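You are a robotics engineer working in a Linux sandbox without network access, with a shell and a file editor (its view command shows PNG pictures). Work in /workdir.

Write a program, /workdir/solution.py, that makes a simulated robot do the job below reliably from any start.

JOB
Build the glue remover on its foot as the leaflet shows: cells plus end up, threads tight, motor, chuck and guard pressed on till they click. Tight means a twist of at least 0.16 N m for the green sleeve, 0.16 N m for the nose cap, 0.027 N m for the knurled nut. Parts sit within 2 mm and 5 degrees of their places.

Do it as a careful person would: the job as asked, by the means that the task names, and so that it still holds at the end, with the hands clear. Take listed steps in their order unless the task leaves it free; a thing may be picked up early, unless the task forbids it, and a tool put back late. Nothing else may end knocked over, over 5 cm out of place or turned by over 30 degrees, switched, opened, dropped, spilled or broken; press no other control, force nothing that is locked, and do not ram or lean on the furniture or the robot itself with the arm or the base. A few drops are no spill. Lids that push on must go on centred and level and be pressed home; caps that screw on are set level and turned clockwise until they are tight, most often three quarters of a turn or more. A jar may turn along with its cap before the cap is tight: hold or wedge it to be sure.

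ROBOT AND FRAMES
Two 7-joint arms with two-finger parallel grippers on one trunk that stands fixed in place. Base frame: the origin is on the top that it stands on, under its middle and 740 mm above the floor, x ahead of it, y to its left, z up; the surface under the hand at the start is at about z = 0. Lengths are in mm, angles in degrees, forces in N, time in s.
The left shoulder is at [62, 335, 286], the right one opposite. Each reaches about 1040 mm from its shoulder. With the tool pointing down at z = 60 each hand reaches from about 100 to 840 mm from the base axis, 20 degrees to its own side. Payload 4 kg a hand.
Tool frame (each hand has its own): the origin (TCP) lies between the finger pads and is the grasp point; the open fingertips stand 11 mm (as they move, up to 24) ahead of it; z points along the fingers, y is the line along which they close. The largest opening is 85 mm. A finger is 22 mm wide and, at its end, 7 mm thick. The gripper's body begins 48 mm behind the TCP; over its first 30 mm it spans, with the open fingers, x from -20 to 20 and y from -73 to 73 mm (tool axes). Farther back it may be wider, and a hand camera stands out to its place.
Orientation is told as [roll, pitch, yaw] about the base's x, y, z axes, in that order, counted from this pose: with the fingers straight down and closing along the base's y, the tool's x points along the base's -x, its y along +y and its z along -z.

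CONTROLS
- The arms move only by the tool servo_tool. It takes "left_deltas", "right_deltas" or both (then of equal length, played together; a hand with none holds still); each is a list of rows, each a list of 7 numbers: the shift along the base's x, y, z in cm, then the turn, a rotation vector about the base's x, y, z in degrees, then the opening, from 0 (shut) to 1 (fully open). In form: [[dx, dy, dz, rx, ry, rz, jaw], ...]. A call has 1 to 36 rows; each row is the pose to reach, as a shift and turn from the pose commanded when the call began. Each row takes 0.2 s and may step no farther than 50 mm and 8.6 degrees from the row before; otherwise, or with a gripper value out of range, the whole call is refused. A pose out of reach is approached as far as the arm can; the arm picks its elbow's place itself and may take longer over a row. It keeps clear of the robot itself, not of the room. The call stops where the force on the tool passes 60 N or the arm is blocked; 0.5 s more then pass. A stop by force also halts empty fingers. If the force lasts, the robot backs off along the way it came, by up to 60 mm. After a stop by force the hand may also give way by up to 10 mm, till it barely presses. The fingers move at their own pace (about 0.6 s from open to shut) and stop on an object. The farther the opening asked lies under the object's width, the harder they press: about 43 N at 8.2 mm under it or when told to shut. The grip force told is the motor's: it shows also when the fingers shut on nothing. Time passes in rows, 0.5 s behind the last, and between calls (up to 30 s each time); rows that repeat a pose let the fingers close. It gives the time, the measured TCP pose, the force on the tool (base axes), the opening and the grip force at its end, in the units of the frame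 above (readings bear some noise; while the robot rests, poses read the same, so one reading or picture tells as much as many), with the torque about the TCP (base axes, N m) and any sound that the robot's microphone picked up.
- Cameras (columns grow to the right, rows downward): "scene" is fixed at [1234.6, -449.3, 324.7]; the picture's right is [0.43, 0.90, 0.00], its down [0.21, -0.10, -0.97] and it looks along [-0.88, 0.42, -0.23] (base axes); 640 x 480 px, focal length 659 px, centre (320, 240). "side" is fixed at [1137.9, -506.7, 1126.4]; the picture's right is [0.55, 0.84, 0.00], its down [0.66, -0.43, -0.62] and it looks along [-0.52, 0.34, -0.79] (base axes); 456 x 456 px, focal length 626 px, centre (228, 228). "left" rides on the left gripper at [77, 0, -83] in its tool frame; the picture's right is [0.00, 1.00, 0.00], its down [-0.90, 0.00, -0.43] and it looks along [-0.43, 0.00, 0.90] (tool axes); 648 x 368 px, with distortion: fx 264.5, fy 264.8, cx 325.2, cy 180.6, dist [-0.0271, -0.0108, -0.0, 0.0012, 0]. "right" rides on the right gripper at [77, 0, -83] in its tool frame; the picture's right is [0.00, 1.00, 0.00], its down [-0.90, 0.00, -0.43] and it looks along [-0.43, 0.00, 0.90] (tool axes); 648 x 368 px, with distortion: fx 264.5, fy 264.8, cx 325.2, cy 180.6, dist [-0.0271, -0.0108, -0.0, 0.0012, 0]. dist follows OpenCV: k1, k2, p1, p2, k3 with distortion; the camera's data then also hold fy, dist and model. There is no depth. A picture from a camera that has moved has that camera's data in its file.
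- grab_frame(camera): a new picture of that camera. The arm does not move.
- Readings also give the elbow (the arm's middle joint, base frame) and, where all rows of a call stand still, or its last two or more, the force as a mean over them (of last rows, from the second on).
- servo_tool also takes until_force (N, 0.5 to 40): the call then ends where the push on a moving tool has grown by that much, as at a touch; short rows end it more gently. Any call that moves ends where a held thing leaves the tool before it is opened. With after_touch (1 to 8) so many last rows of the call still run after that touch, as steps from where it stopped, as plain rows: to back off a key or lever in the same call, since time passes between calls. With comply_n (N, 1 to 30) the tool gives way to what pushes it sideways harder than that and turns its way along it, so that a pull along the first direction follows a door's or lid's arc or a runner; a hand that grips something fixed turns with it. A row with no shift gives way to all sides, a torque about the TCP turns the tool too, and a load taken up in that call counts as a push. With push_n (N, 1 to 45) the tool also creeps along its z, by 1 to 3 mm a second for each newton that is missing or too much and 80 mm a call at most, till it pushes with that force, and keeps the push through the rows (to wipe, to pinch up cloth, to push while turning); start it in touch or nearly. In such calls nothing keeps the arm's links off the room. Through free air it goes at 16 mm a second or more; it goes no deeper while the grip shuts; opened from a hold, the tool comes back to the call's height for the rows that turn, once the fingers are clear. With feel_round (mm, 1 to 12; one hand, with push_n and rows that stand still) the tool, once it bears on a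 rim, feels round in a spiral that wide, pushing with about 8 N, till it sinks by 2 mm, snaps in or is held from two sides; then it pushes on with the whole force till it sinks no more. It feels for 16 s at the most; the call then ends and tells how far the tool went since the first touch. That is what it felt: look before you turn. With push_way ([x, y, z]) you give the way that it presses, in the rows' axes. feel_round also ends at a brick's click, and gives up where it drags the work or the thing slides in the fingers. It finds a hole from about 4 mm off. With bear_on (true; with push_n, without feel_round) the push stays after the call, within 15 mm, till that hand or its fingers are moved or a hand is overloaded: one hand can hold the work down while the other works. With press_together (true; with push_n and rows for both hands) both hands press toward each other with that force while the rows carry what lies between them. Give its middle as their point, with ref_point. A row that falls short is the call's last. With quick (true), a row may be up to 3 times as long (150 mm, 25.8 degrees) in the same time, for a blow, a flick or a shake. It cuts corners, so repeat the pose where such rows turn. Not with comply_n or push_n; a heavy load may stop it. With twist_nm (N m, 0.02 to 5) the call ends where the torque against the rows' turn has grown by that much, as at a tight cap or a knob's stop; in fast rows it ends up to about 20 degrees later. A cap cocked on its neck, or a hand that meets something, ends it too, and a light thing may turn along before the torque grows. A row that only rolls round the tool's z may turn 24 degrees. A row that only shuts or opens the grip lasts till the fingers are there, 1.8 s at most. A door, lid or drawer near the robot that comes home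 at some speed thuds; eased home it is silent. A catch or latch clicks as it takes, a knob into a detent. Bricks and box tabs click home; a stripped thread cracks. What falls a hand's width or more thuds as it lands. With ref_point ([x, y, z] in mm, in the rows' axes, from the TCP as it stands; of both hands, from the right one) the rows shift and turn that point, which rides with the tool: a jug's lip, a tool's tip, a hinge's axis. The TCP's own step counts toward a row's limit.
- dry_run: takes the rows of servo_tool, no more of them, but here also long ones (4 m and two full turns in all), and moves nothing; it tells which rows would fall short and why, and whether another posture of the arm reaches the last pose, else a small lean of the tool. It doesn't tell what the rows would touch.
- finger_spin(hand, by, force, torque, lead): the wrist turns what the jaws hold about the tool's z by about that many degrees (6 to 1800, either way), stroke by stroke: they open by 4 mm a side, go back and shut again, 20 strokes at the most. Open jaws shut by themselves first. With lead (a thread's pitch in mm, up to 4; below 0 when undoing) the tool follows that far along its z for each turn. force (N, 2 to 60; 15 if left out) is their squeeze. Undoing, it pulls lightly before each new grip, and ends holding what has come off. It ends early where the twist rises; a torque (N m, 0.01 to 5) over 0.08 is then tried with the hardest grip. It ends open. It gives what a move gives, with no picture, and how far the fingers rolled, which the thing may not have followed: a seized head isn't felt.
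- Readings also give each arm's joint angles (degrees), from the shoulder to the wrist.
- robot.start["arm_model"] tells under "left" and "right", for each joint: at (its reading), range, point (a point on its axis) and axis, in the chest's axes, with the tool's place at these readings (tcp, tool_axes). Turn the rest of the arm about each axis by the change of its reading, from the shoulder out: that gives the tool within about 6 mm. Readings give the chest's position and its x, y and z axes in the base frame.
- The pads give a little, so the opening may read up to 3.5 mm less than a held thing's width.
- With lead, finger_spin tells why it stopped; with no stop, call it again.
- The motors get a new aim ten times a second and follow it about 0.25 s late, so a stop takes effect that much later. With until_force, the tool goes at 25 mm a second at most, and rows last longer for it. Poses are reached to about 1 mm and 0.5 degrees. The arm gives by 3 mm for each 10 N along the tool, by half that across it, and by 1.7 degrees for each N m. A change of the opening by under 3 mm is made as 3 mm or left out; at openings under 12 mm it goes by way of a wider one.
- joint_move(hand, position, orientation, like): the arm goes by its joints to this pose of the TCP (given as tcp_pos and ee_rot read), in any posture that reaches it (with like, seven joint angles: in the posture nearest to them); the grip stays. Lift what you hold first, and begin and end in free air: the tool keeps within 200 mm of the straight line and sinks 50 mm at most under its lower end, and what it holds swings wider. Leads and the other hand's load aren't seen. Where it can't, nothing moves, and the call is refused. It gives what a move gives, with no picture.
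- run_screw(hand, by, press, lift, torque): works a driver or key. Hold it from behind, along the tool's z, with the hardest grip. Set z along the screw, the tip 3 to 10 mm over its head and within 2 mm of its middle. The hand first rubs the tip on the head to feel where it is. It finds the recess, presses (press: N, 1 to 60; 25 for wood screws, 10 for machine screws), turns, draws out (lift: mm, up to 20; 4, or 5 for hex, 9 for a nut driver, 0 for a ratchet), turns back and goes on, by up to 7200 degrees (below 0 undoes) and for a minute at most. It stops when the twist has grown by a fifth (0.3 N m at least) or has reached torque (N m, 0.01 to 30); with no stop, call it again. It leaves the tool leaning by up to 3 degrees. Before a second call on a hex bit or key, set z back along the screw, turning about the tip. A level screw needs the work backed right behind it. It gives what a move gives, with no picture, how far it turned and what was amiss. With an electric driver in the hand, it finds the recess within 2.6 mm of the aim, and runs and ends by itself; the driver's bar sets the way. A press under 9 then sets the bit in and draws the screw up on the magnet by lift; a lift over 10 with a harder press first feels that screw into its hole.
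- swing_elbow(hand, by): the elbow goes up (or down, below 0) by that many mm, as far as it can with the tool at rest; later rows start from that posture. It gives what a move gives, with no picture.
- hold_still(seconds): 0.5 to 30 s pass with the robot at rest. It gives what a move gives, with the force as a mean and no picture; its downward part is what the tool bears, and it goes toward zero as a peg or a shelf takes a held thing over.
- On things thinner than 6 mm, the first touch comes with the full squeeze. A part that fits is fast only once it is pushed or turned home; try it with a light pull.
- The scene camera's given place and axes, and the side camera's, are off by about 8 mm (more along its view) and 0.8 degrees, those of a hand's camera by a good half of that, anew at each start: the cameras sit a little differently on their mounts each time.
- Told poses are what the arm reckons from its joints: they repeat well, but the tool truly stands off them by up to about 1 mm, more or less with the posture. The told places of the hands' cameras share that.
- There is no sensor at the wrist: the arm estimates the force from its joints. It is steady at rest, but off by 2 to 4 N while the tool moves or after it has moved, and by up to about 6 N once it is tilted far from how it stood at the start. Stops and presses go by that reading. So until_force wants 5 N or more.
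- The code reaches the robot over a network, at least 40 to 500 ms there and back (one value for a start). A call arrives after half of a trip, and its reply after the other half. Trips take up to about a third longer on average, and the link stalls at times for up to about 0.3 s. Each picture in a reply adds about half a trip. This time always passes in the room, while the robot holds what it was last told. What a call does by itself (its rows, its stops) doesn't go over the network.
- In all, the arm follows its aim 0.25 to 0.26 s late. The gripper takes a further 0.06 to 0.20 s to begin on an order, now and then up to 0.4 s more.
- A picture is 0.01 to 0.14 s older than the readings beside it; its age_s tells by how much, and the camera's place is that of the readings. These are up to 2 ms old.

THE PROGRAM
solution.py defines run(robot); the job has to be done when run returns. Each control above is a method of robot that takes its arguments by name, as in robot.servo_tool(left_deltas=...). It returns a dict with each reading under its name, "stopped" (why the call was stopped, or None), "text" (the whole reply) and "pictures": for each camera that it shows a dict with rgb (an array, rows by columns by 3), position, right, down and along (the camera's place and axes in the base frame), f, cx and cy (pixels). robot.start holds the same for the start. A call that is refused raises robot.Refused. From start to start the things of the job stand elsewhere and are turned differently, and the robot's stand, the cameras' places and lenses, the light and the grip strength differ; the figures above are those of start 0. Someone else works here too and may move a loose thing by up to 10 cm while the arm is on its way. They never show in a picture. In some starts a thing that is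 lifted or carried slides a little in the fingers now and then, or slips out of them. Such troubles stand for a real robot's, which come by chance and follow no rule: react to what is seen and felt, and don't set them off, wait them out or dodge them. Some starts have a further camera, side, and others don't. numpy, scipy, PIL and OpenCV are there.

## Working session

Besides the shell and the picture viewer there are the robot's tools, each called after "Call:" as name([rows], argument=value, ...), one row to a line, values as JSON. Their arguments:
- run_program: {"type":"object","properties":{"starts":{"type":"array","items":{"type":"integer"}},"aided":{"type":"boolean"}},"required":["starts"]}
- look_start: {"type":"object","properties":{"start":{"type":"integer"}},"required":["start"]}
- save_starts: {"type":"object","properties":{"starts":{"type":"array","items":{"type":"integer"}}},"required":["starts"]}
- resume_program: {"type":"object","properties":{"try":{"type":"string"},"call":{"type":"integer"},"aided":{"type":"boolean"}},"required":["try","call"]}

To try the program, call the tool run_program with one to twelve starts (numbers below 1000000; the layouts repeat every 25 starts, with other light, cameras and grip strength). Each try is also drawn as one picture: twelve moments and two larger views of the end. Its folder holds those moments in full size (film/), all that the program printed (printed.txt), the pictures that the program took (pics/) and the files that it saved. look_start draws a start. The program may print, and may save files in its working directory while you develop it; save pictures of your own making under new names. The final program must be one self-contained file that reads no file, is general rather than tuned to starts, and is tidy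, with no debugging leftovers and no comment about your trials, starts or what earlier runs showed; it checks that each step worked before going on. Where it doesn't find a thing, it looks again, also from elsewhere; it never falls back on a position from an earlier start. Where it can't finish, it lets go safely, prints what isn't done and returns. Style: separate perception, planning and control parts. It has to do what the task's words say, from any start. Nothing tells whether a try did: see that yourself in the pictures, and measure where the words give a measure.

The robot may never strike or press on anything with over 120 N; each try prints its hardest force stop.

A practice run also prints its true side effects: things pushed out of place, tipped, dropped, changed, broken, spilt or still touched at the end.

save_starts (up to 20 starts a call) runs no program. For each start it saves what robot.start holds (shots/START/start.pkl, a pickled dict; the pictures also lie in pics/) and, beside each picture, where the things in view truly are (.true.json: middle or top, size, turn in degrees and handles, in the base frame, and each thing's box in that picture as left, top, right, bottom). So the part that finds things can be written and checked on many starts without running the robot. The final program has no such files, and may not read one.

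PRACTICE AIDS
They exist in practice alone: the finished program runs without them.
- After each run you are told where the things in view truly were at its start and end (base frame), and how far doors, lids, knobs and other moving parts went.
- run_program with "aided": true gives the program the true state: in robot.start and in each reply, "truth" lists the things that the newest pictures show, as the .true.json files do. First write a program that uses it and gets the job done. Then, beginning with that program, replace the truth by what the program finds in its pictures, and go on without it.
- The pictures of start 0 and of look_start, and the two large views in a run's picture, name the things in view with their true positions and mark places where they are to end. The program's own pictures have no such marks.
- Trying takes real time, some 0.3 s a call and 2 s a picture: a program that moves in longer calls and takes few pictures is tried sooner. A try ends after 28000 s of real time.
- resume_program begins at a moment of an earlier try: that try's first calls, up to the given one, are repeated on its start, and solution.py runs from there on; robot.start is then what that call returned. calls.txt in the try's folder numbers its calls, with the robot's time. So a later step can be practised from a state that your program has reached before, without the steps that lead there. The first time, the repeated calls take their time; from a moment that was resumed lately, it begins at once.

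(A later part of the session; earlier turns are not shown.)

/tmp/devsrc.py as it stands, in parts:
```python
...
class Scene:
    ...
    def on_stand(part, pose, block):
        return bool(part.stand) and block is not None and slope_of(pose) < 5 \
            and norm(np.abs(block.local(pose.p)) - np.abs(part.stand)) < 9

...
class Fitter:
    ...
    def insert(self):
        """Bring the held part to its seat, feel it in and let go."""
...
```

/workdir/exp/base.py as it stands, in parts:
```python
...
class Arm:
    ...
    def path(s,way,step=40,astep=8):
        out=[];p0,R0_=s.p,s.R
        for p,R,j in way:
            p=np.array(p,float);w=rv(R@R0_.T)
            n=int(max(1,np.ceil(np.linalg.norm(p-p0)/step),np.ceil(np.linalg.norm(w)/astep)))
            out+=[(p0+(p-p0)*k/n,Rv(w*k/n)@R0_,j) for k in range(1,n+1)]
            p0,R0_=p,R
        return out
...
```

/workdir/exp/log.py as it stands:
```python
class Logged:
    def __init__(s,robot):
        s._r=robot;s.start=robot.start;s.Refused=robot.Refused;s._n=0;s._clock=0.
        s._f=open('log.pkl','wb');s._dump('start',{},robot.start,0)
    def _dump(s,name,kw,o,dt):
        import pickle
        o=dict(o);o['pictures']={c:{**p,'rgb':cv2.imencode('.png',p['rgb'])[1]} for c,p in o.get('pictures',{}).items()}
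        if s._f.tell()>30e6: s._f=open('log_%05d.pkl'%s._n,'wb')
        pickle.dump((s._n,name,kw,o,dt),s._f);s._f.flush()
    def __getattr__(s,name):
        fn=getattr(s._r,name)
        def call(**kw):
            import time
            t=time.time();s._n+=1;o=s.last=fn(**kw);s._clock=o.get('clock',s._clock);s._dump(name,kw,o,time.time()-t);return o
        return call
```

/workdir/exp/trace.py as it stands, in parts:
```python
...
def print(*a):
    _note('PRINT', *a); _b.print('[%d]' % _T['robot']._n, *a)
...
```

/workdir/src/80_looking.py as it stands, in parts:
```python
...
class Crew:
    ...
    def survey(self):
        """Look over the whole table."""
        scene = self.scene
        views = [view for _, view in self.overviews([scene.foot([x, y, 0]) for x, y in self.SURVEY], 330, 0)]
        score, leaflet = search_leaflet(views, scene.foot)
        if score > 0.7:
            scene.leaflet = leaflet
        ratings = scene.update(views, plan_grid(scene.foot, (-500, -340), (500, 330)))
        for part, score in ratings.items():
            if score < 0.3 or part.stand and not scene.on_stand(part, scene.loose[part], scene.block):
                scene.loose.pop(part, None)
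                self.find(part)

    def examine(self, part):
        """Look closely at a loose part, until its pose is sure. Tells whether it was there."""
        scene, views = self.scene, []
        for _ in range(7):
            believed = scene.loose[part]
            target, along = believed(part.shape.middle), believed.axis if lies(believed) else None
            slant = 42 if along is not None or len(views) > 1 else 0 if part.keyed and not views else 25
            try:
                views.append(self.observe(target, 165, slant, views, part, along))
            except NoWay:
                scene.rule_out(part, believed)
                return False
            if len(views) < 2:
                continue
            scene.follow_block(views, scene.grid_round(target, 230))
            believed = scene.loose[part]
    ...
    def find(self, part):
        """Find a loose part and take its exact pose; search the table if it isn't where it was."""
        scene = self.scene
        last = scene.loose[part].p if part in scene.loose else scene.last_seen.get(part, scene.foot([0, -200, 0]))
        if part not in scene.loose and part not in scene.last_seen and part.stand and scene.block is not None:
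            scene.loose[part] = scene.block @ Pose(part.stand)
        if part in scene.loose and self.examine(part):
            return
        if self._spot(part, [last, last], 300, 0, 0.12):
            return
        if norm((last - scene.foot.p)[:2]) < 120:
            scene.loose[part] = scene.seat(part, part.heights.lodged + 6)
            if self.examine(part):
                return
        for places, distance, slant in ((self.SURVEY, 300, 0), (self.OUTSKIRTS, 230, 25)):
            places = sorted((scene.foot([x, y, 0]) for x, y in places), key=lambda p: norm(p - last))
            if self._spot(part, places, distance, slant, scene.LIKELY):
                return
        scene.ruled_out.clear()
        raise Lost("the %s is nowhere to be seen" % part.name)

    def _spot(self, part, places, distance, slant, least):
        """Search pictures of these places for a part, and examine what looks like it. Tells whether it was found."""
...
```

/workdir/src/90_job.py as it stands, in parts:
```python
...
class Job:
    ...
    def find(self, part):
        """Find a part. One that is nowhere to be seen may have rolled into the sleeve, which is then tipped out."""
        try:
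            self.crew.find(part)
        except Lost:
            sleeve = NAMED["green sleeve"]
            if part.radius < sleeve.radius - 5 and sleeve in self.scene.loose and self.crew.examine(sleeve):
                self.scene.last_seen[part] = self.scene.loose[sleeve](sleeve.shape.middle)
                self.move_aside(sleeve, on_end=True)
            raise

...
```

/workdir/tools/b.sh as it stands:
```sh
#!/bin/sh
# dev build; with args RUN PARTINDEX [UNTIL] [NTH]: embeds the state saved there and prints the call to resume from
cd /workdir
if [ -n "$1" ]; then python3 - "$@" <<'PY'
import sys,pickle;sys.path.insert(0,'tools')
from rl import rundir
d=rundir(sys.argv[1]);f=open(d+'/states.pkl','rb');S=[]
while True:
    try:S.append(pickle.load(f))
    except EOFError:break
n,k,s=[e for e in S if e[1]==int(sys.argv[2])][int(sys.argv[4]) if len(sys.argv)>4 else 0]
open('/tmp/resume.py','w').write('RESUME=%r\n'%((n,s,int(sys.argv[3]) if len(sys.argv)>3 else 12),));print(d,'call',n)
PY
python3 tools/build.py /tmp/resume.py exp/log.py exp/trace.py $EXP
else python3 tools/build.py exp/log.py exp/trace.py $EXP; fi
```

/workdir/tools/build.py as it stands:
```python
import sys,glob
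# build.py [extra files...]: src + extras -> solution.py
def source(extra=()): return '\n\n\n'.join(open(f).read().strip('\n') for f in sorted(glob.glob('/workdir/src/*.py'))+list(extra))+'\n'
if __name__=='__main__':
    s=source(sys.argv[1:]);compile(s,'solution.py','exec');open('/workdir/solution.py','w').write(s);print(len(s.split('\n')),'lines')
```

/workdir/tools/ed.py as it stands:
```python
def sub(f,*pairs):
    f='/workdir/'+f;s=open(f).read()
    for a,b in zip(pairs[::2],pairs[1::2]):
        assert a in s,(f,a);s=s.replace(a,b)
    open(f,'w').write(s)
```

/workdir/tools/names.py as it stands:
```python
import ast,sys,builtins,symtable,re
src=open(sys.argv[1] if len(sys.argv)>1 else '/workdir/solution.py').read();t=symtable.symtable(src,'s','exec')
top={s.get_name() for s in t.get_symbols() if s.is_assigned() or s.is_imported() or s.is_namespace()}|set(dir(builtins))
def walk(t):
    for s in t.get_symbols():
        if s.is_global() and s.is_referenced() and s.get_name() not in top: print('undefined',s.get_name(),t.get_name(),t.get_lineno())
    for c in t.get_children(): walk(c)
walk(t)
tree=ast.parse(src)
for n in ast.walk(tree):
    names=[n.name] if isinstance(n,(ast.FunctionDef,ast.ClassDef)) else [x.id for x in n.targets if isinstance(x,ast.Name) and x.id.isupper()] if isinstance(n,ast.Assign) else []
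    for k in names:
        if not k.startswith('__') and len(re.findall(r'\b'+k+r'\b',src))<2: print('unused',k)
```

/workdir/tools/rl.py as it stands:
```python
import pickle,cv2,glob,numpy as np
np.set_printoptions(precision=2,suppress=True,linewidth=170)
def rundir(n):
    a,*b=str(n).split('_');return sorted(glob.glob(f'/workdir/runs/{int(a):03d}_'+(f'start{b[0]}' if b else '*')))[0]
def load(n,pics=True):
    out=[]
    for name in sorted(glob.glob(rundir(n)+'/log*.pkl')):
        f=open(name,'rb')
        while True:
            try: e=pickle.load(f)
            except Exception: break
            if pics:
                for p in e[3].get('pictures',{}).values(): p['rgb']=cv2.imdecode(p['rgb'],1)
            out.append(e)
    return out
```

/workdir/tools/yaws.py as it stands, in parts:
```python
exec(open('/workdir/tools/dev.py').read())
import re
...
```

```bash
cd /workdir && cat > /tmp/e.py <<'EOF'
import sys;sys.path.insert(0,'/workdir/tools')
from ed import sub
sub('src/80_looking.py',
'''            if score < 0.3 or part.stand and not scene.on_stand(part, scene.loose[part], scene.block):
''','''            if score < 0.3 or part not in scene.loose or part.stand and not scene.on_stand(part, scene.loose[part], scene.block):
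''',
'''        scene, views = self.scene, []
        for _ in range(7):
            believed = scene.loose[part]
''','''        scene, views = self.scene, []
        if part not in scene.loose:
            return False
        for _ in range(7):
            believed = scene.loose[part]
''',
'''        if part in scene.loose and self.examine(part):
            return
        if self._spot(part, [last, last], 300, 0, 0.12):
''','''        if self.examine(part) or self._spot(part, [last, last], 300, 0, 0.12):
''')
sub('src/90_job.py','and sleeve in self.scene.loose and self.crew.examine(sleeve)','and self.crew.examine(sleeve)')
EOF
python3 /tmp/e.py; cat tools/yaws.py; cat > /tmp/a.py <<'EOF'
import sys;sys.path.insert(0,'/workdir/tools')
from rl import *
for s in (40,34,35,36,38,41):
    L=load('54_%d'%s,False);k=max(e[0] for e in L if e[1]=='finger_spin')
    out=[]
    for e in L:
        if k-7<=e[0]<=k+12 and e[3].get('truth'):
            d={t['name'].split()[-1]:round(t['yaw'],1) for t in e[3]['truth'] if t['name'].split()[-1] in('cup','motor','chuck','nut','board','bridge')}
            if not out or d!=out[-1][1]: out.append((e[0]-k,d))
    print(s);[print('  ',o) for o in out]
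EOF
python3 /tmp/a.py
```

```text
exec(open('/workdir/tools/dev.py').read())
import re
for run in sys.argv[1:]:
    marks={int(m[1]):m[2] for l in open(rundir(run)+'/trace.txt') if (m:=re.match(r'\s*(\d+)\s+\d+\s+> (screw\(.*\)|click\(.*\))',l))}
    last=None;first=min(marks);print(run)
    for k,name,kw,o,dt in load(run):
        if k-1 in marks: print('  ',k,marks[k-1])
        T={t['name']:t for t in o.get('truth') or []}
        if k>=first and name=='grab_frame' and 'motor cup' in T:
            row=[(n.split()[-1][:3],T[n]['yaw'],T[n]['tilt']) for n in('contact bridge','round board','motor cup','silver motor','brass chuck','knurled nut') if n in T and norm(np.subtract(T[n]['centre'],T['motor cup']['centre'])[:2])<5]
            if row!=last: print('  ',k,' '.join('%s %d/%d'%r for r in row))
            last=row
40
   (-7, {'bridge': 179.0, 'board': -180.0, 'cup': -1.0, 'motor': -140.0, 'chuck': 22.0, 'nut': 175.0})
   (-3, {'bridge': 177.0, 'board': 178.0, 'cup': -5.0, 'motor': -144.0, 'chuck': 18.0, 'nut': 3.0})
   (-2, {'bridge': 177.0, 'board': 178.0, 'cup': -5.0, 'motor': -144.0, 'chuck': 18.0, 'nut': -168.0})
   (-1, {'bridge': 175.0, 'board': 175.0, 'cup': -7.0, 'motor': -148.0, 'chuck': -4.0, 'nut': 149.0})
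   (0, {'bridge': 177.0, 'board': 177.0, 'cup': -5.0, 'motor': -149.0, 'chuck': -10.0, 'nut': 143.0})
   (1, {'bridge': 177.0, 'board': 177.0, 'cup': -5.0, 'motor': -148.0, 'chuck': -10.0, 'nut': 143.0})
   (2, {'bridge': -180.0, 'board': -179.0, 'cup': 2.0, 'motor': -142.0, 'chuck': -3.0, 'nut': 150.0})
34
   (-7, {'bridge': 1.0, 'board': -178.0, 'cup': 3.0, 'motor': -132.0, 'chuck': 98.0, 'nut': 17.0})
   (-3, {'bridge': -3.0, 'board': 176.0, 'cup': -5.0, 'motor': -140.0, 'chuck': 90.0, 'nut': -154.0})
   (-2, {'bridge': -3.0, 'board': 176.0, 'cup': -5.0, 'motor': -140.0, 'chuck': 90.0, 'nut': 34.0})
   (-1, {'bridge': -5.0, 'board': 174.0, 'cup': -7.0, 'motor': -145.0, 'chuck': 56.0, 'nut': -25.0})
   (0, {'bridge': -5.0, 'board': 175.0, 'cup': -7.0, 'motor': -148.0, 'chuck': 46.0, 'nut': -34.0})
   (2, {'bridge': 0.0, 'board': -179.0, 'cup': -1.0, 'motor': -142.0, 'chuck': 52.0, 'nut': -28.0})
35
   (-7, {'bridge': 0.0, 'board': 1.0, 'cup': -179.0, 'motor': -55.0, 'chuck': -157.0, 'nut': -46.0})
   (-3, {'bridge': -4.0, 'board': -3.0, 'cup': 174.0, 'motor': -62.0, 'chuck': -163.0, 'nut': 142.0})
   (-2, {'bridge': -3.0, 'board': -2.0, 'cup': 174.0, 'motor': -62.0, 'chuck': -163.0, 'nut': -28.0})
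   (-1, {'bridge': -3.0, 'board': -3.0, 'cup': 175.0, 'motor': -62.0, 'chuck': -173.0, 'nut': -58.0})
   (0, {'bridge': -3.0, 'board': -3.0, 'cup': 175.0, 'motor': -64.0, 'chuck': -180.0, 'nut': -69.0})
   (2, {'bridge': 1.0, 'board': 2.0, 'cup': -178.0, 'motor': -57.0, 'chuck': -173.0, 'nut': -62.0})
   (3, {'bridge': 1.0, 'board': 2.0, 'cup': -178.0, 'motor': -57.0, 'chuck': -173.0, 'nut': -63.0})
36
   (-7, {'bridge': -178.0, 'board': 3.0, 'cup': 4.0, 'motor': -32.0, 'chuck': -101.0, 'nut': -21.0})
   (-3, {'bridge': 175.0, 'board': -5.0, 'cup': -8.0, 'motor': -44.0, 'chuck': -113.0, 'nut': 162.0})
   (-2, {'bridge': 174.0, 'board': -6.0, 'cup': -9.0, 'motor': -45.0, 'chuck': -115.0, 'nut': -13.0})
   (-1, {'bridge': 170.0, 'board': -10.0, 'cup': -12.0, 'motor': -53.0, 'chuck': -162.0, 'nut': -81.0})
   (0, {'bridge': 171.0, 'board': -9.0, 'cup': -11.0, 'motor': -55.0, 'chuck': -171.0, 'nut': -91.0})
   (1, {'bridge': 172.0, 'board': -8.0, 'cup': -11.0, 'motor': -55.0, 'chuck': -171.0, 'nut': -90.0})
   (2, {'bridge': 178.0, 'board': -2.0, 'cup': -3.0, 'motor': -48.0, 'chuck': -164.0, 'nut': -83.0})
38
   (-7, {'bridge': -179.0, 'board': 2.0, 'cup': 1.0, 'motor': -58.0, 'chuck': -36.0, 'nut': 84.0})
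   (-3, {'bridge': 177.0, 'board': -2.0, 'cup': -5.0, 'motor': -65.0, 'chuck': -43.0, 'nut': -91.0})
   (-2, {'bridge': 177.0, 'board': -2.0, 'cup': -5.0, 'motor': -65.0, 'chuck': -43.0, 'nut': 99.0})
   (-1, {'bridge': 177.0, 'board': -1.0, 'cup': -5.0, 'motor': -69.0, 'chuck': -76.0, 'nut': 43.0})
   (0, {'bridge': 175.0, 'board': -3.0, 'cup': -7.0, 'motor': -74.0, 'chuck': -88.0, 'nut': 32.0})
   (2, {'bridge': 180.0, 'board': 2.0, 'cup': 0.0, 'motor': -67.0, 'chuck': -81.0, 'nut': 39.0})
   (3, {'bridge': 179.0, 'board': 2.0, 'cup': 0.0, 'motor': -67.0, 'chuck': -81.0, 'nut': 39.0})
41
   (-7, {'bridge': 3.0, 'board': 4.0, 'cup': -175.0, 'motor': -177.0, 'chuck': 70.0, 'nut': 171.0})
   (-3, {'bridge': -4.0, 'board': -4.0, 'cup': 173.0, 'motor': 172.0, 'chuck': 59.0, 'nut': -6.0})
   (-2, {'bridge': -6.0, 'board': -6.0, 'cup': 171.0, 'motor': 169.0, 'chuck': 57.0, 'nut': 178.0})
   (-1, {'bridge': -7.0, 'board': -7.0, 'cup': 171.0, 'motor': 164.0, 'chuck': 25.0, 'nut': 126.0})
   (0, {'bridge': -8.0, 'board': -7.0, 'cup': 170.0, 'motor': 160.0, 'chuck': 14.0, 'nut': 115.0})
   (2, {'bridge': -1.0, 'board': 0.0, 'cup': 177.0, 'motor': 167.0, 'chuck': 21.0, 'nut': 122.0})
   (3, {'bridge': -1.0, 'board': 0.0, 'cup': 177.0, 'motor': 168.0, 'chuck': 21.0, 'nut': 122.0})
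```

```bash
cd /workdir; tools/b.sh && python3 tools/names.py; rm -rf keep/src_run55; cp -r src keep/src_run55; df -h /workdir | tail -1
```

```text
2887 lines
undefined RESUMES run 2872
undefined experiment lambda 2882
/dev/vda        252G  6.7G   75G   9% /
```

Call:
run_program(starts=[124,125,126,127,128,129,130,131,132,133,134,135])

```text
start 124: the program ran to its end; ended at 6360 s after 2254 calls; force stops 0; side effects: gs motor on the floor; picture: runs/055_start124/film.png
truly, at the start (base frame, mm): purple cell middle [270.0, 244.0, 18.0], turned 96.0 degrees; purple cell middle [475.0, 361.0, 18.0], turned -138.0 degrees; contact bridge middle [443.0, 135.0, 8.0], turned -76.0 degrees; round board middle [252.0, 16.0, 27.0], turned -92.0 degrees; motor cup middle [455.0, 530.0, 8.0], turned 21.0 degrees; steel rod middle [246.0, -144.0, 28.0], turned -92.0 degrees; silver motor middle [207.0, 100.0, 14.0], turned 116.0 degrees; green sleeve middle [249.0, 354.0, 23.0], turned -132.0 degrees; nose cap middle [411.0, 251.0, 10.0], turned 170.0 degrees; brass chuck middle [233.0, -204.0, 6.0], turned -146.0 degrees; knurled nut middle [267.0, 94.0, 6.0], turned -160.0 degrees; rod guard middle [397.0, -190.0, 10.0], turned 139.0 degrees; leaflet middle [613.0, 234.0, 133.0], turned -88.0 degrees; parts block middle [248.0, -59.0, 13.0], turned -92.0 degrees
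truly, at the end (base frame, mm): purple cell middle [315.0, 141.0, 36.0], turned 57.0 degrees; purple cell middle [315.0, 160.0, 36.0], turned -133.0 degrees; contact bridge middle [315.0, 150.0, 57.0], turned -90.0 degrees; round board middle [315.0, 151.0, 59.0], turned -89.0 degrees; motor cup middle [316.0, 150.0, 66.0], turned -89.0 degrees; steel rod middle [245.0, -144.0, 28.0], turned -92.0 degrees; silver motor middle [-306.0, 836.0, -726.0], turned 165.0 degrees; green sleeve middle [186.0, 139.0, 39.0], turned -12.0 degrees; nose cap middle [411.0, 251.0, 10.0], turned 170.0 degrees; brass chuck middle [233.0, -204.0, 6.0], turned -146.0 degrees; knurled nut middle [406.0, -19.0, 6.0], turned -176.0 degrees; rod guard middle [397.0, -190.0, 10.0], turned 139.0 degrees
[217] Setback: the right arm was stopped on its way: stopped (right hand): the held thing left the tool; the commanded pose is now the measured one
[218] While putting a part away: the round board slipped out of the fingers
[355] Setback: the right arm was stopped on its way: stopped (right hand): the held thing left the tool; the commanded pose is now the measured one
[356] While putting a part away: the motor slipped out of the fingers
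[499] Setback: the motor is nowhere to be seen
[619] Setback: the motor is nowhere to be seen
[745] Setback: the motor is nowhere to be seen
[905] Setback: the motor is nowhere to be seen
[1054] Setback: the motor is nowhere to be seen
[1219] Setback: the motor is nowhere to be seen
[1371] Setback: the motor is nowhere to be seen
[1521] Setback: the motor is nowhere to be seen
[1662] Setback: the motor is nowhere to be seen
[1817] Setback: the motor is nowhere to be seen
[1967] Setback: the motor is nowhere to be seen
[1991] Setback: a joint move of the right arm was refused: it found no way there; nothing moved
[2107] Setback: the motor is nowhere to be seen
[2251] Setback: the motor is nowhere to be seen
[2251] Giving up: too many setbacks
[2254] Not built: motor, green sleeve, nose cap, brass chuck, steel rod, knurled nut, rod guard
clock 6360 calls 2254 cpu 1405

start 125: the program ran to its end; ended at 1881 s after 652 calls; force stops 0; side effects: none; picture: runs/055_start125/film.png
truly, at the start (base frame, mm): purple cell middle [349.0, 24.0, 18.0], turned -151.0 degrees; purple cell middle [306.0, -209.0, 18.0], turned 15.0 degrees; contact bridge middle [88.0, 158.0, 8.0], turned 36.0 degrees; round board middle [549.0, -14.0, 27.0], turned -11.0 degrees; motor cup middle [152.0, -142.0, 8.0], turned -91.0 degrees; steel rod middle [706.0, -43.0, 28.0], turned -11.0 degrees; silver motor middle [424.0, -105.0, 14.0], turned -158.0 degrees; green sleeve middle [218.0, -68.0, 23.0], turned -100.0 degrees; nose cap middle [317.0, 134.0, 10.0], turned -33.0 degrees; brass chuck middle [749.0, -109.0, 6.0], turned 58.0 degrees; knurled nut middle [332.0, 71.0, 6.0], turned 109.0 degrees; rod guard middle [446.0, 48.0, 10.0], turned -21.0 degrees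; leaflet middle [426.0, 291.0, 133.0], turned 2.0 degrees; parts block middle [623.0, -28.0, 13.0], turned -11.0 degrees
truly, at the end (base frame, mm): purple cell middle [409.0, -35.0, 36.0], turned -146.0 degrees; purple cell middle [391.0, -35.0, 36.0], turned 27.0 degrees; contact bridge middle [400.0, -35.0, 57.0], turned -2.0 degrees; round board middle [400.0, -35.0, 59.0], turned -1.0 degrees; motor cup middle [400.0, -35.0, 66.0], turned 176.0 degrees; silver motor middle [400.0, -35.0, 95.0], turned -89.0 degrees; green sleeve middle [400.0, -35.0, 61.0], turned -73.0 degrees; nose cap middle [400.0, -35.0, 104.0], turned -38.0 degrees; brass chuck middle [400.0, -35.0, 126.0], turned -140.0 degrees; knurled nut middle [400.0, -35.0, 136.0], turned 32.0 degrees; rod guard middle [400.0, -35.0, 145.0], turned 53.0 degrees
[304] Setback: the right arm was stopped on its way: stopped (right hand): the held thing left the tool; the commanded pose is now the measured one
[305] While putting a part away: the green sleeve slipped out of the fingers
[652] The glue remover is built.
clock 1881 calls 652 cpu 197

start 126: the program ran to its end; ended at 1733 s after 579 calls; force stops 0; side effects: none; picture: runs/055_start126/film.png
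truly, at the start (base frame, mm): purple cell middle [383.0, 14.0, 18.0], turned 110.0 degrees; purple cell middle [272.0, -119.0, 18.0], turned 180.0 degrees; contact bridge middle [271.0, 97.0, 8.0], turned 97.0 degrees; round board middle [618.0, -25.0, 27.0], turned -4.0 degrees; motor cup middle [164.0, -41.0, 8.0], turned 1.0 degrees; steel rod middle [778.0, -34.0, 28.0], turned -4.0 degrees; silver motor middle [311.0, -15.0, 14.0], turned 174.0 degrees; green sleeve middle [515.0, -157.0, 23.0], turned 111.0 degrees; nose cap middle [629.0, 101.0, 10.0], turned -157.0 degrees; brass chuck middle [731.0, -122.0, 6.0], turned 68.0 degrees; knurled nut middle [620.0, -127.0, 6.0], turned -35.0 degrees; rod guard middle [682.0, -148.0, 10.0], turned 167.0 degrees; leaflet middle [603.0, 275.0, 133.0], turned 6.0 degrees; parts block middle [693.0, -30.0, 13.0], turned -4.0 degrees
truly, at the end (base frame, mm): purple cell middle [490.0, -35.0, 36.0], turned 110.0 degrees; purple cell middle [510.0, -35.0, 36.0], turned 159.0 degrees; contact bridge middle [500.0, -35.0, 57.0], turned -1.0 degrees; round board middle [500.0, -34.0, 59.0], turned 0.0 degrees; motor cup middle [500.0, -35.0, 66.0], turned -2.0 degrees; steel rod middle [500.0, -35.0, 149.0], turned -36.0 degrees; silver motor middle [500.0, -35.0, 95.0], turned 141.0 degrees; green sleeve middle [500.0, -35.0, 61.0], turned -59.0 degrees; nose cap middle [500.0, -35.0, 104.0], turned -149.0 degrees; brass chuck middle [500.0, -35.0, 126.0], turned -113.0 degrees; knurled nut middle [500.0, -35.0, 136.0], turned -85.0 degrees; rod guard middle [500.0, -35.0, 145.0], turned -125.0 degrees
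[579] The glue remover is built.
clock 1733 calls 579 cpu 145

start 127: the program ran to its end; ended at 1679 s after 620 calls; force stops 0; side effects: none; picture: runs/055_start127/film.png
truly, at the start (base frame, mm): purple cell middle [402.0, -129.0, 18.0], turned 99.0 degrees; purple cell middle [165.0, -38.0, 18.0], turned -143.0 degrees; contact bridge middle [468.0, 75.0, 8.0], turned 134.0 degrees; round board middle [644.0, -23.0, 27.0], turned -5.0 degrees; motor cup middle [175.0, 101.0, 8.0], turned 144.0 degrees; steel rod middle [803.0, -36.0, 28.0], turned -5.0 degrees; silver motor middle [591.0, 95.0, 14.0], turned -25.0 degrees; green sleeve middle [337.0, -33.0, 23.0], turned -11.0 degrees; nose cap middle [587.0, -256.0, 10.0], turned -84.0 degrees; brass chuck middle [540.0, -165.0, 6.0], turned -144.0 degrees; knurled nut middle [798.0, -147.0, 6.0], turned 139.0 degrees; rod guard middle [551.0, 17.0, 10.0], turned 82.0 degrees; leaflet middle [604.0, 247.0, 133.0], turned 1.0 degrees; parts block middle [719.0, -29.0, 13.0], turned -5.0 degrees
truly, at the end (base frame, mm): purple cell middle [510.0, -35.0, 36.0], turned 129.0 degrees; purple cell middle [491.0, -35.0, 36.0], turned 177.0 degrees; contact bridge middle [500.0, -35.0, 57.0], turned -180.0 degrees; round board middle [500.0, -35.0, 59.0], turned 0.0 degrees; motor cup middle [500.0, -35.0, 66.0], turned -180.0 degrees; silver motor middle [500.0, -35.0, 95.0], turned -65.0 degrees; green sleeve middle [500.0, -35.0, 61.0], turned -179.0 degrees; nose cap middle [500.0, -35.0, 104.0], turned -66.0 degrees; brass chuck middle [500.0, -35.0, 126.0], turned -70.0 degrees; knurled nut middle [500.0, -35.0, 136.0], turned 116.0 degrees; rod guard middle [500.0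, -35.0, 145.0], turned 62.0 degrees
[413] Setback: the brass chuck is no longer where it was
[620] The glue remover is built.
clock 1679 calls 620 cpu 151

start 128: the program ran to its end; ended at 1659 s after 596 calls; force stops 0; side effects: none; picture: runs/055_start128/film.png
truly, at the start (base frame, mm): purple cell middle [660.0, -120.0, 18.0], turned 106.0 degrees; purple cell middle [704.0, -54.0, 18.0], turned -143.0 degrees; contact bridge middle [772.0, -176.0, 8.0], turned -32.0 degrees; round board middle [506.0, 92.0, 27.0], turned 180.0 degrees; motor cup middle [788.0, -23.0, 8.0], turned 80.0 degrees; steel rod middle [346.0, 92.0, 28.0], turned 180.0 degrees; silver motor middle [600.0, -68.0, 14.0], turned -144.0 degrees; green sleeve middle [709.0, 291.0, 23.0], turned -121.0 degrees; nose cap middle [705.0, 111.0, 10.0], turned 105.0 degrees; brass chuck middle [334.0, 23.0, 6.0], turned 160.0 degrees; knurled nut middle [423.0, 68.0, 22.0], turned -169.0 degrees; rod guard middle [508.0, 9.0, 10.0], turned -73.0 degrees; leaflet middle [483.0, -269.0, 133.0], turned 174.0 degrees; parts block middle [431.0, 92.0, 13.0], turned 180.0 degrees
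truly, at the end (base frame, mm): purple cell middle [591.0, 35.0, 36.0], turned 146.0 degrees; purple cell middle [610.0, 35.0, 36.0], turned -137.0 degrees; contact bridge middle [600.0, 35.0, 57.0], turned 0.0 degrees; round board middle [601.0, 34.0, 59.0], turned -179.0 degrees; motor cup middle [600.0, 34.0, 66.0], turned -1.0 degrees; silver motor middle [600.0, 34.0, 95.0], turned 143.0 degrees; green sleeve middle [600.0, 35.0, 61.0], turned 151.0 degrees; nose cap middle [600.0, 35.0, 104.0], turned 95.0 degrees; brass chuck middle [600.0, 35.0, 126.0], turned 54.0 degrees; knurled nut middle [600.0, 35.0, 136.0], turned 153.0 degrees; rod guard middle [600.0, 35.0, 145.0], turned 59.0 degrees
[596] The glue remover is built.
clock 1659 calls 596 cpu 164

start 129: the program ran to its end; ended at 1559 s after 614 calls; force stops 0; side effects: none; picture: runs/055_start129/film.png
truly, at the start (base frame, mm): purple cell middle [341.0, 92.0, 18.0], turned -68.0 degrees; purple cell middle [372.0, -203.0, 18.0], turned 77.0 degrees; contact bridge middle [514.0, 44.0, 8.0], turned 102.0 degrees; round board middle [514.0, -177.0, 27.0], turned 17.0 degrees; motor cup middle [423.0, 80.0, 8.0], turned -99.0 degrees; steel rod middle [667.0, -129.0, 28.0], turned 17.0 degrees; silver motor middle [371.0, -38.0, 14.0], turned -48.0 degrees; green sleeve middle [242.0, 26.0, 23.0], turned -69.0 degrees; nose cap middle [364.0, -136.0, 10.0], turned -105.0 degrees; brass chuck middle [569.0, -27.0, 6.0], turned 6.0 degrees; knurled nut middle [741.0, -9.0, 6.0], turned -138.0 degrees; rod guard middle [792.0, -9.0, 10.0], turned -24.0 degrees; leaflet middle [510.0, 265.0, 133.0], turned 6.0 degrees; parts block middle [586.0, -155.0, 13.0],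 turned 17.0 degrees
truly, at the end (base frame, mm): purple cell middle [509.0, -35.0, 36.0], turned -63.0 degrees; purple cell middle [491.0, -35.0, 36.0], turned 106.0 degrees; contact bridge middle [500.0, -35.0, 57.0], turned 177.0 degrees; round board middle [500.0, -35.0, 59.0], turned -2.0 degrees; motor cup middle [500.0, -36.0, 66.0], turned 175.0 degrees; silver motor middle [500.0, -36.0, 95.0], turned 139.0 degrees; green sleeve middle [500.0, -35.0, 61.0], turned 75.0 degrees; nose cap middle [500.0, -35.0, 104.0], turned -137.0 degrees; brass chuck middle [500.0, -36.0, 126.0], turned 114.0 degrees; knurled nut middle [500.0, -36.0, 136.0], turned -160.0 degrees; rod guard middle [500.0, -35.0, 145.0], turned 60.0 degrees
[463] Setback: the steel rod is no longer where it was
[614] The glue remover is built.
clock 1559 calls 614 cpu 162

start 130: the program ran to its end; ended at 1711 s after 659 calls; force stops 0; side effects: none; picture: runs/055_start130/film.png
truly, at the start (base frame, mm): purple cell middle [597.0, -86.0, 18.0], turned 113.0 degrees; purple cell middle [253.0, -35.0, 18.0], turned -62.0 degrees; contact bridge middle [401.0, -84.0, 8.0], turned 103.0 degrees; round board middle [646.0, 16.0, 27.0], turned -5.0 degrees; motor cup middle [662.0, 99.0, 8.0], turned -9.0 degrees; steel rod middle [805.0, 3.0, 28.0], turned -5.0 degrees; silver motor middle [485.0, -98.0, 14.0], turned 20.0 degrees; green sleeve middle [274.0, 85.0, 23.0], turned -174.0 degrees; nose cap middle [721.0, -184.0, 10.0], turned 21.0 degrees; brass chuck middle [533.0, 79.0, 6.0], turned -11.0 degrees; knurled nut middle [683.0, 82.0, 6.0], turned 61.0 degrees; rod guard middle [821.0, -183.0, 10.0], turned 101.0 degrees; leaflet middle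 [421.0, 254.0, 133.0], turned -3.0 degrees; parts block middle [721.0, 9.0, 13.0], turned -5.0 degrees
truly, at the end (base frame, mm): purple cell middle [490.0, -35.0, 36.0], turned 136.0 degrees; purple cell middle [510.0, -35.0, 36.0], turned -59.0 degrees; contact bridge middle [500.0, -35.0, 57.0], turned 180.0 degrees; round board middle [500.0, -35.0, 59.0], turned -179.0 degrees; motor cup middle [500.0, -35.0, 66.0], turned 2.0 degrees; silver motor middle [500.0, -35.0, 95.0], turned -51.0 degrees; green sleeve middle [500.0, -35.0, 61.0], turned -179.0 degrees; nose cap middle [500.0, -35.0, 104.0], turned 75.0 degrees; brass chuck middle [500.0, -35.0, 126.0], turned -83.0 degrees; knurled nut middle [500.0, -35.0, 136.0], turned 41.0 degrees; rod guard middle [500.0, -35.0, 145.0], turned -151.0 degrees
[659] The glue remover is built.
clock 1711 calls 659 cpu 180

start 131: the program ran to its end; ended at 2579 s after 912 calls; force stops 0; side effects: none; picture: runs/055_start131/film.png
truly, at the start (base frame, mm): purple cell middle [389.0, -147.0, 18.0], turned 77.0 degrees; purple cell middle [230.0, -132.0, 18.0], turned -7.0 degrees; contact bridge middle [448.0, 133.0, 8.0], turned -47.0 degrees; round board middle [635.0, -73.0, 27.0], turned -27.0 degrees; motor cup middle [459.0, -156.0, 8.0], turned -58.0 degrees; steel rod middle [778.0, -145.0, 28.0], turned -27.0 degrees; silver motor middle [290.0, -73.0, 14.0], turned 48.0 degrees; green sleeve middle [231.0, -253.0, 23.0], turned -176.0 degrees; nose cap middle [555.0, 30.0, 10.0], turned 91.0 degrees; brass chuck middle [751.0, -84.0, 6.0], turned 15.0 degrees; knurled nut middle [496.0, -184.0, 6.0], turned 168.0 degrees; rod guard middle [480.0, 39.0, 10.0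], turned -150.0 degrees; leaflet middle [590.0, 315.0, 133.0], turned 3.0 degrees; parts block middle [702.0, -107.0, 13.0], turned -27.0 degrees
truly, at the end (base frame, mm): purple cell middle [510.0, -35.0, 36.0], turned 122.0 degrees; purple cell middle [490.0, -35.0, 36.0], turned -12.0 degrees; contact bridge middle [500.0, -35.0, 57.0], turned 0.0 degrees; round board middle [500.0, -34.0, 59.0], turned 2.0 degrees; motor cup middle [500.0, -34.0, 66.0], turned 1.0 degrees; silver motor middle [500.0, -34.0, 95.0], turned -54.0 degrees; green sleeve middle [500.0, -35.0, 61.0], turned 19.0 degrees; nose cap middle [500.0, -35.0, 104.0], turned 73.0 degrees; brass chuck middle [500.0, -34.0, 126.0], turned 166.0 degrees; knurled nut middle [500.0, -34.0, 136.0], turned 176.0 degrees; rod guard middle [500.0, -35.0, 145.0], turned 108.0 degrees
[40] Setback: the right arm was stopped on its way: stopped (right hand): the held thing left the tool; the commanded pose is now the measured one
[41] While putting a part away: the nose cap slipped out of the fingers
[59] Setback: the hand was stopped on its way down: stopped in row 11 (right hand): the force on the tool changed by as much as was asked; the commanded pose now lies on the row's line, as far along as the tool got
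[84] Setback: the hand was stopped on its way down: stopped in row 11 (right hand): the force on the tool changed by as much as was asked; the commanded pose now lies on the row's line, as far along as the tool got
[109] Setback: the hand was stopped on its way down: stopped in row 10 (right hand): the force on the tool changed by as much as was asked; the commanded pose now lies on the row's line, as far along as the tool got
[134] Setback: the hand was stopped on its way down: stopped in row 11 (right hand): the force on the tool changed by as much as was asked; the commanded pose now lies on the row's line, as far along as the tool got
[157] Setback: the rod guard slipped out of the fingers
[173] Setback: the right arm was stopped on its way: stopped (right hand): the held thing left the tool; the commanded pose is now the measured one
[174] While putting a part away: the first cell slipped out of the fingers
[412] Setback: the right arm was stopped on its way: stopped (right hand): the held thing left the tool; the commanded pose is now the measured one
[413] While putting a part away: the motor slipped out of the fingers
[533] Setback: the right arm was stopped on its way: stopped (right hand): the held thing left the tool; the commanded pose is now the measured one
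[534] While putting a part away: the green sleeve slipped out of the fingers
[836] Setback: the right arm was stopped on its way: stopped (right hand): the held thing left the tool; the commanded pose is now the measured one
[837] While putting a part away: the rod guard slipped out of the fingers
[856] Setback: the right arm was stopped on its way: stopped (right hand): the held thing left the tool; the commanded pose is now the measured one
[857] While putting a part away: the rod guard slipped out of the fingers
[912] The glue remover is built.
clock 2578 calls 912 cpu 258

start 132: the program ran to its end; ended at 1940 s after 694 calls; force stops 0; side effects: none; picture: runs/055_start132/film.png
truly, at the start (base frame, mm): purple cell middle [410.0, -62.0, 18.0], turned 116.0 degrees; purple cell middle [456.0, 177.0, 18.0], turned 45.0 degrees; contact bridge middle [257.0, 26.0, 8.0], turned 144.0 degrees; round board middle [221.0, -57.0, 27.0], turned -87.0 degrees; motor cup middle [394.0, 338.0, 8.0], turned 23.0 degrees; steel rod middle [229.0, -216.0, 28.0], turned -87.0 degrees; silver motor middle [321.0, 153.0, 14.0], turned -14.0 degrees; green sleeve middle [258.0, 235.0, 23.0], turned -83.0 degrees; nose cap middle [304.0, -279.0, 10.0], turned -175.0 degrees; brass chuck middle [190.0, -232.0, 6.0], turned 77.0 degrees; knurled nut middle [381.0, -252.0, 6.0], turned -179.0 degrees; rod guard middle [365.0, 43.0, 10.0], turned -177.0 degrees; leaflet middle [620.0, 147.0, 133.0], turned -85.0 degrees; parts block middle [224.0, -132.0, 13.0], turned -87.0 degrees
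truly, at the end (base frame, mm): purple cell middle [315.0, 41.0, 36.0], turned 123.0 degrees; purple cell middle [315.0, 59.0, 36.0], turned 49.0 degrees; contact bridge middle [315.0, 50.0, 57.0], turned 89.0 degrees; round board middle [315.0, 50.0, 59.0], turned -91.0 degrees; motor cup middle [315.0, 50.0, 66.0], turned -93.0 degrees; silver motor middle [315.0, 50.0, 95.0], turned 141.0 degrees; green sleeve middle [315.0, 50.0, 61.0], turned -61.0 degrees; nose cap middle [315.0, 50.0, 104.0], turned -173.0 degrees; brass chuck middle [315.0, 50.0, 126.0], turned -109.0 degrees; rod guard middle [315.0, 50.0, 145.0], turned -125.0 degrees
[694] The glue remover is built.
clock 1940 calls 694 cpu 212

start 133: the program ran to its end; ended at 2178 s after 844 calls; force stops 0; side effects: none; picture: runs/055_start133/film.png
truly, at the start (base frame, mm): purple cell middle [546.0, 48.0, 18.0], turned 25.0 degrees; purple cell middle [457.0, -257.0, 18.0], turned -24.0 degrees; contact bridge middle [301.0, -243.0, 8.0], turned -172.0 degrees; round board middle [580.0, -200.0, 27.0], turned 11.0 degrees; motor cup middle [158.0, 169.0, 8.0], turned -93.0 degrees; steel rod middle [737.0, -168.0, 28.0], turned 11.0 degrees; silver motor middle [611.0, 85.0, 14.0], turned 129.0 degrees; green sleeve middle [159.0, -41.0, 23.0], turned -73.0 degrees; nose cap middle [481.0, 119.0, 10.0], turned -136.0 degrees; brass chuck middle [589.0, -37.0, 6.0], turned -92.0 degrees; knurled nut middle [455.0, 51.0, 6.0], turned -134.0 degrees; rod guard middle [447.0, -108.0, 10.0], turned -46.0 degrees; leaflet middle [468.0, 309.0, 133.0], turned -4.0 degrees; parts block middle [653.0, -185.0, 13.0], turned 11.0 degrees
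truly, at the end (base frame, mm): purple cell middle [509.0, -35.0, 36.0], turned -6.0 degrees; purple cell middle [490.0, -35.0, 36.0], turned -2.0 degrees; contact bridge middle [500.0, -35.0, 57.0], turned -180.0 degrees; round board middle [500.0, -35.0, 59.0], turned 1.0 degrees; motor cup middle [500.0, -35.0, 66.0], turned -178.0 degrees; silver motor middle [500.0, -35.0, 95.0], turned -61.0 degrees; green sleeve middle [500.0, -35.0, 61.0], turned -179.0 degrees; nose cap middle [500.0, -35.0, 104.0], turned -133.0 degrees; brass chuck middle [500.0, -35.0, 126.0], turned -52.0 degrees; knurled nut middle [500.0, -35.0, 136.0], turned -130.0 degrees; rod guard middle [500.0, -35.0, 145.0], turned 101.0 degrees
[422] Setback: the brass chuck slipped out of the fingers
[466] Setback: the brass chuck doesn't sit right
[658] Setback: the knurled nut doesn't go in
[689] Setback: the right arm was stopped on its way: stopped (right hand): the held thing left the tool; the commanded pose is now the measured one
[690] While putting a part away: the knurled nut slipped out of the fingers
[844] The glue remover is built.
clock 2178 calls 844 cpu 215

start 134: the program ran to its end; ended at 1971 s after 740 calls; force stops 0; side effects: none; picture: runs/055_start134/film.png
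truly, at the start (base frame, mm): purple cell middle [661.0, -37.0, 18.0], turned 170.0 degrees; purple cell middle [781.0, 226.0, 18.0], turned -28.0 degrees; contact bridge middle [642.0, -148.0, 8.0], turned -34.0 degrees; round board middle [437.0, 37.0, 27.0], turned 170.0 degrees; motor cup middle [788.0, 62.0, 8.0], turned 46.0 degrees; steel rod middle [280.0, 64.0, 28.0], turned 170.0 degrees; silver motor middle [768.0, -114.0, 14.0], turned 84.0 degrees; green sleeve middle [682.0, 176.0, 23.0], turned -67.0 degrees; nose cap middle [491.0, 275.0, 10.0], turned -39.0 degrees; brass chuck middle [653.0, 82.0, 6.0], turned 74.0 degrees; knurled nut middle [555.0, -65.0, 6.0], turned -1.0 degrees; rod guard middle [539.0, -21.0, 10.0], turned -85.0 degrees; parts block middle [363.0, 50.0, 13.0], turned 170.0 degrees; leaflet middle [655.0, -318.0, 133.0], turned 176.0 degrees
truly, at the end (base frame, mm): purple cell middle [590.0, 35.0, 36.0], turned 154.0 degrees; purple cell middle [610.0, 35.0, 36.0], turned -41.0 degrees; contact bridge middle [600.0, 35.0, 57.0], turned 0.0 degrees; round board middle [600.0, 35.0, 59.0], turned -179.0 degrees; motor cup middle [600.0, 35.0, 66.0], turned 2.0 degrees; silver motor middle [600.0, 35.0, 95.0], turned 156.0 degrees; green sleeve middle [600.0, 35.0, 61.0], turned 149.0 degrees; nose cap middle [600.0, 35.0, 104.0], turned -50.0 degrees; brass chuck middle [600.0, 35.0, 126.0], turned 105.0 degrees; knurled nut middle [600.0, 35.0, 136.0], turned -32.0 degrees; rod guard middle [600.0, 35.0, 145.0], turned 59.0 degrees
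[290] Setback: the motor slipped out of the fingers
[740] The glue remover is built.
clock 1971 calls 740 cpu 238

start 135: the program ran to its end; ended at 2383 s after 712 calls; force stops 0; side effects: none; picture: runs/055_start135/film.png
truly, at the start (base frame, mm): purple cell middle [338.0, -199.0, 18.0], turned -133.0 degrees; purple cell middle [270.0, 14.0, 18.0], turned -51.0 degrees; contact bridge middle [181.0, -6.0, 8.0], turned 38.0 degrees; round board middle [610.0, -75.0, 27.0], turned 0.0 degrees; motor cup middle [361.0, 16.0, 8.0], turned -105.0 degrees; steel rod middle [770.0, -74.0, 28.0], turned 0.0 degrees; silver motor middle [589.0, 50.0, 14.0], turned 106.0 degrees; green sleeve middle [424.0, 103.0, 23.0], turned -67.0 degrees; nose cap middle [668.0, 42.0, 10.0], turned 88.0 degrees; brass chuck middle [773.0, -12.0, 6.0], turned -83.0 degrees; knurled nut middle [500.0, -148.0, 6.0], turned -47.0 degrees; rod guard middle [614.0, -208.0, 10.0], turned -151.0 degrees; leaflet middle [547.0, 292.0, 133.0], turned 0.0 degrees; parts block middle [685.0, -75.0, 13.0], turned 0.0 degrees
truly, at the end (base frame, mm): purple cell middle [510.0, -35.0, 36.0], turned -124.0 degrees; purple cell middle [491.0, -35.0, 36.0], turned -83.0 degrees; contact bridge middle [500.0, -35.0, 57.0], turned 2.0 degrees; round board middle [500.0, -35.0, 59.0], turned 2.0 degrees; motor cup middle [500.0, -34.0, 66.0], turned -177.0 degrees; steel rod middle [346.0, -177.0, 1.0], turned -171.0 degrees; silver motor middle [500.0, -34.0, 95.0], turned -57.0 degrees; green sleeve middle [500.0, -35.0, 61.0], turned -95.0 degrees; nose cap middle [500.0, -35.0, 104.0], turned 96.0 degrees; brass chuck middle [500.0, -34.0, 126.0], turned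 162.0 degrees; knurled nut middle [500.0, -148.0, 6.0], turned -47.0 degrees; rod guard middle [614.0, -208.0, 10.0], turned -151.0 degrees
[277] Setback: the right arm was stopped on its way: stopped (right hand): the held thing left the tool; the commanded pose is now the measured one
[278] While putting a part away: the green sleeve slipped out of the fingers
[549] Setback: the steel rod doesn't sit right
[624] Setback: there is no way to take hold of the steel rod
[629] Setback: there is no way to take hold of the steel rod
[635] Setback: there is no way to take hold of the steel rod
[641] Setback: there is no way to take hold of the steel rod
[651] Setback: there is no way to take hold of the steel rod
[656] Setback: there is no way to take hold of the steel rod
[665] Setback: there is no way to take hold of the steel rod
[671] Setback: there is no way to take hold of the steel rod
[677] Setback: there is no way to take hold of the steel rod
[686] Setback: there is no way to take hold of the steel rod
[692] Setback: there is no way to take hold of the steel rod
[698] Setback: there is no way to take hold of the steel rod
[704] Setback: there is no way to take hold of the steel rod
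[710] Setback: there is no way to take hold of the steel rod
[710] Giving up: too many setbacks
[712] Not built: steel rod, knurled nut, rod guard
clock 2382 calls 712 cpu 598
```

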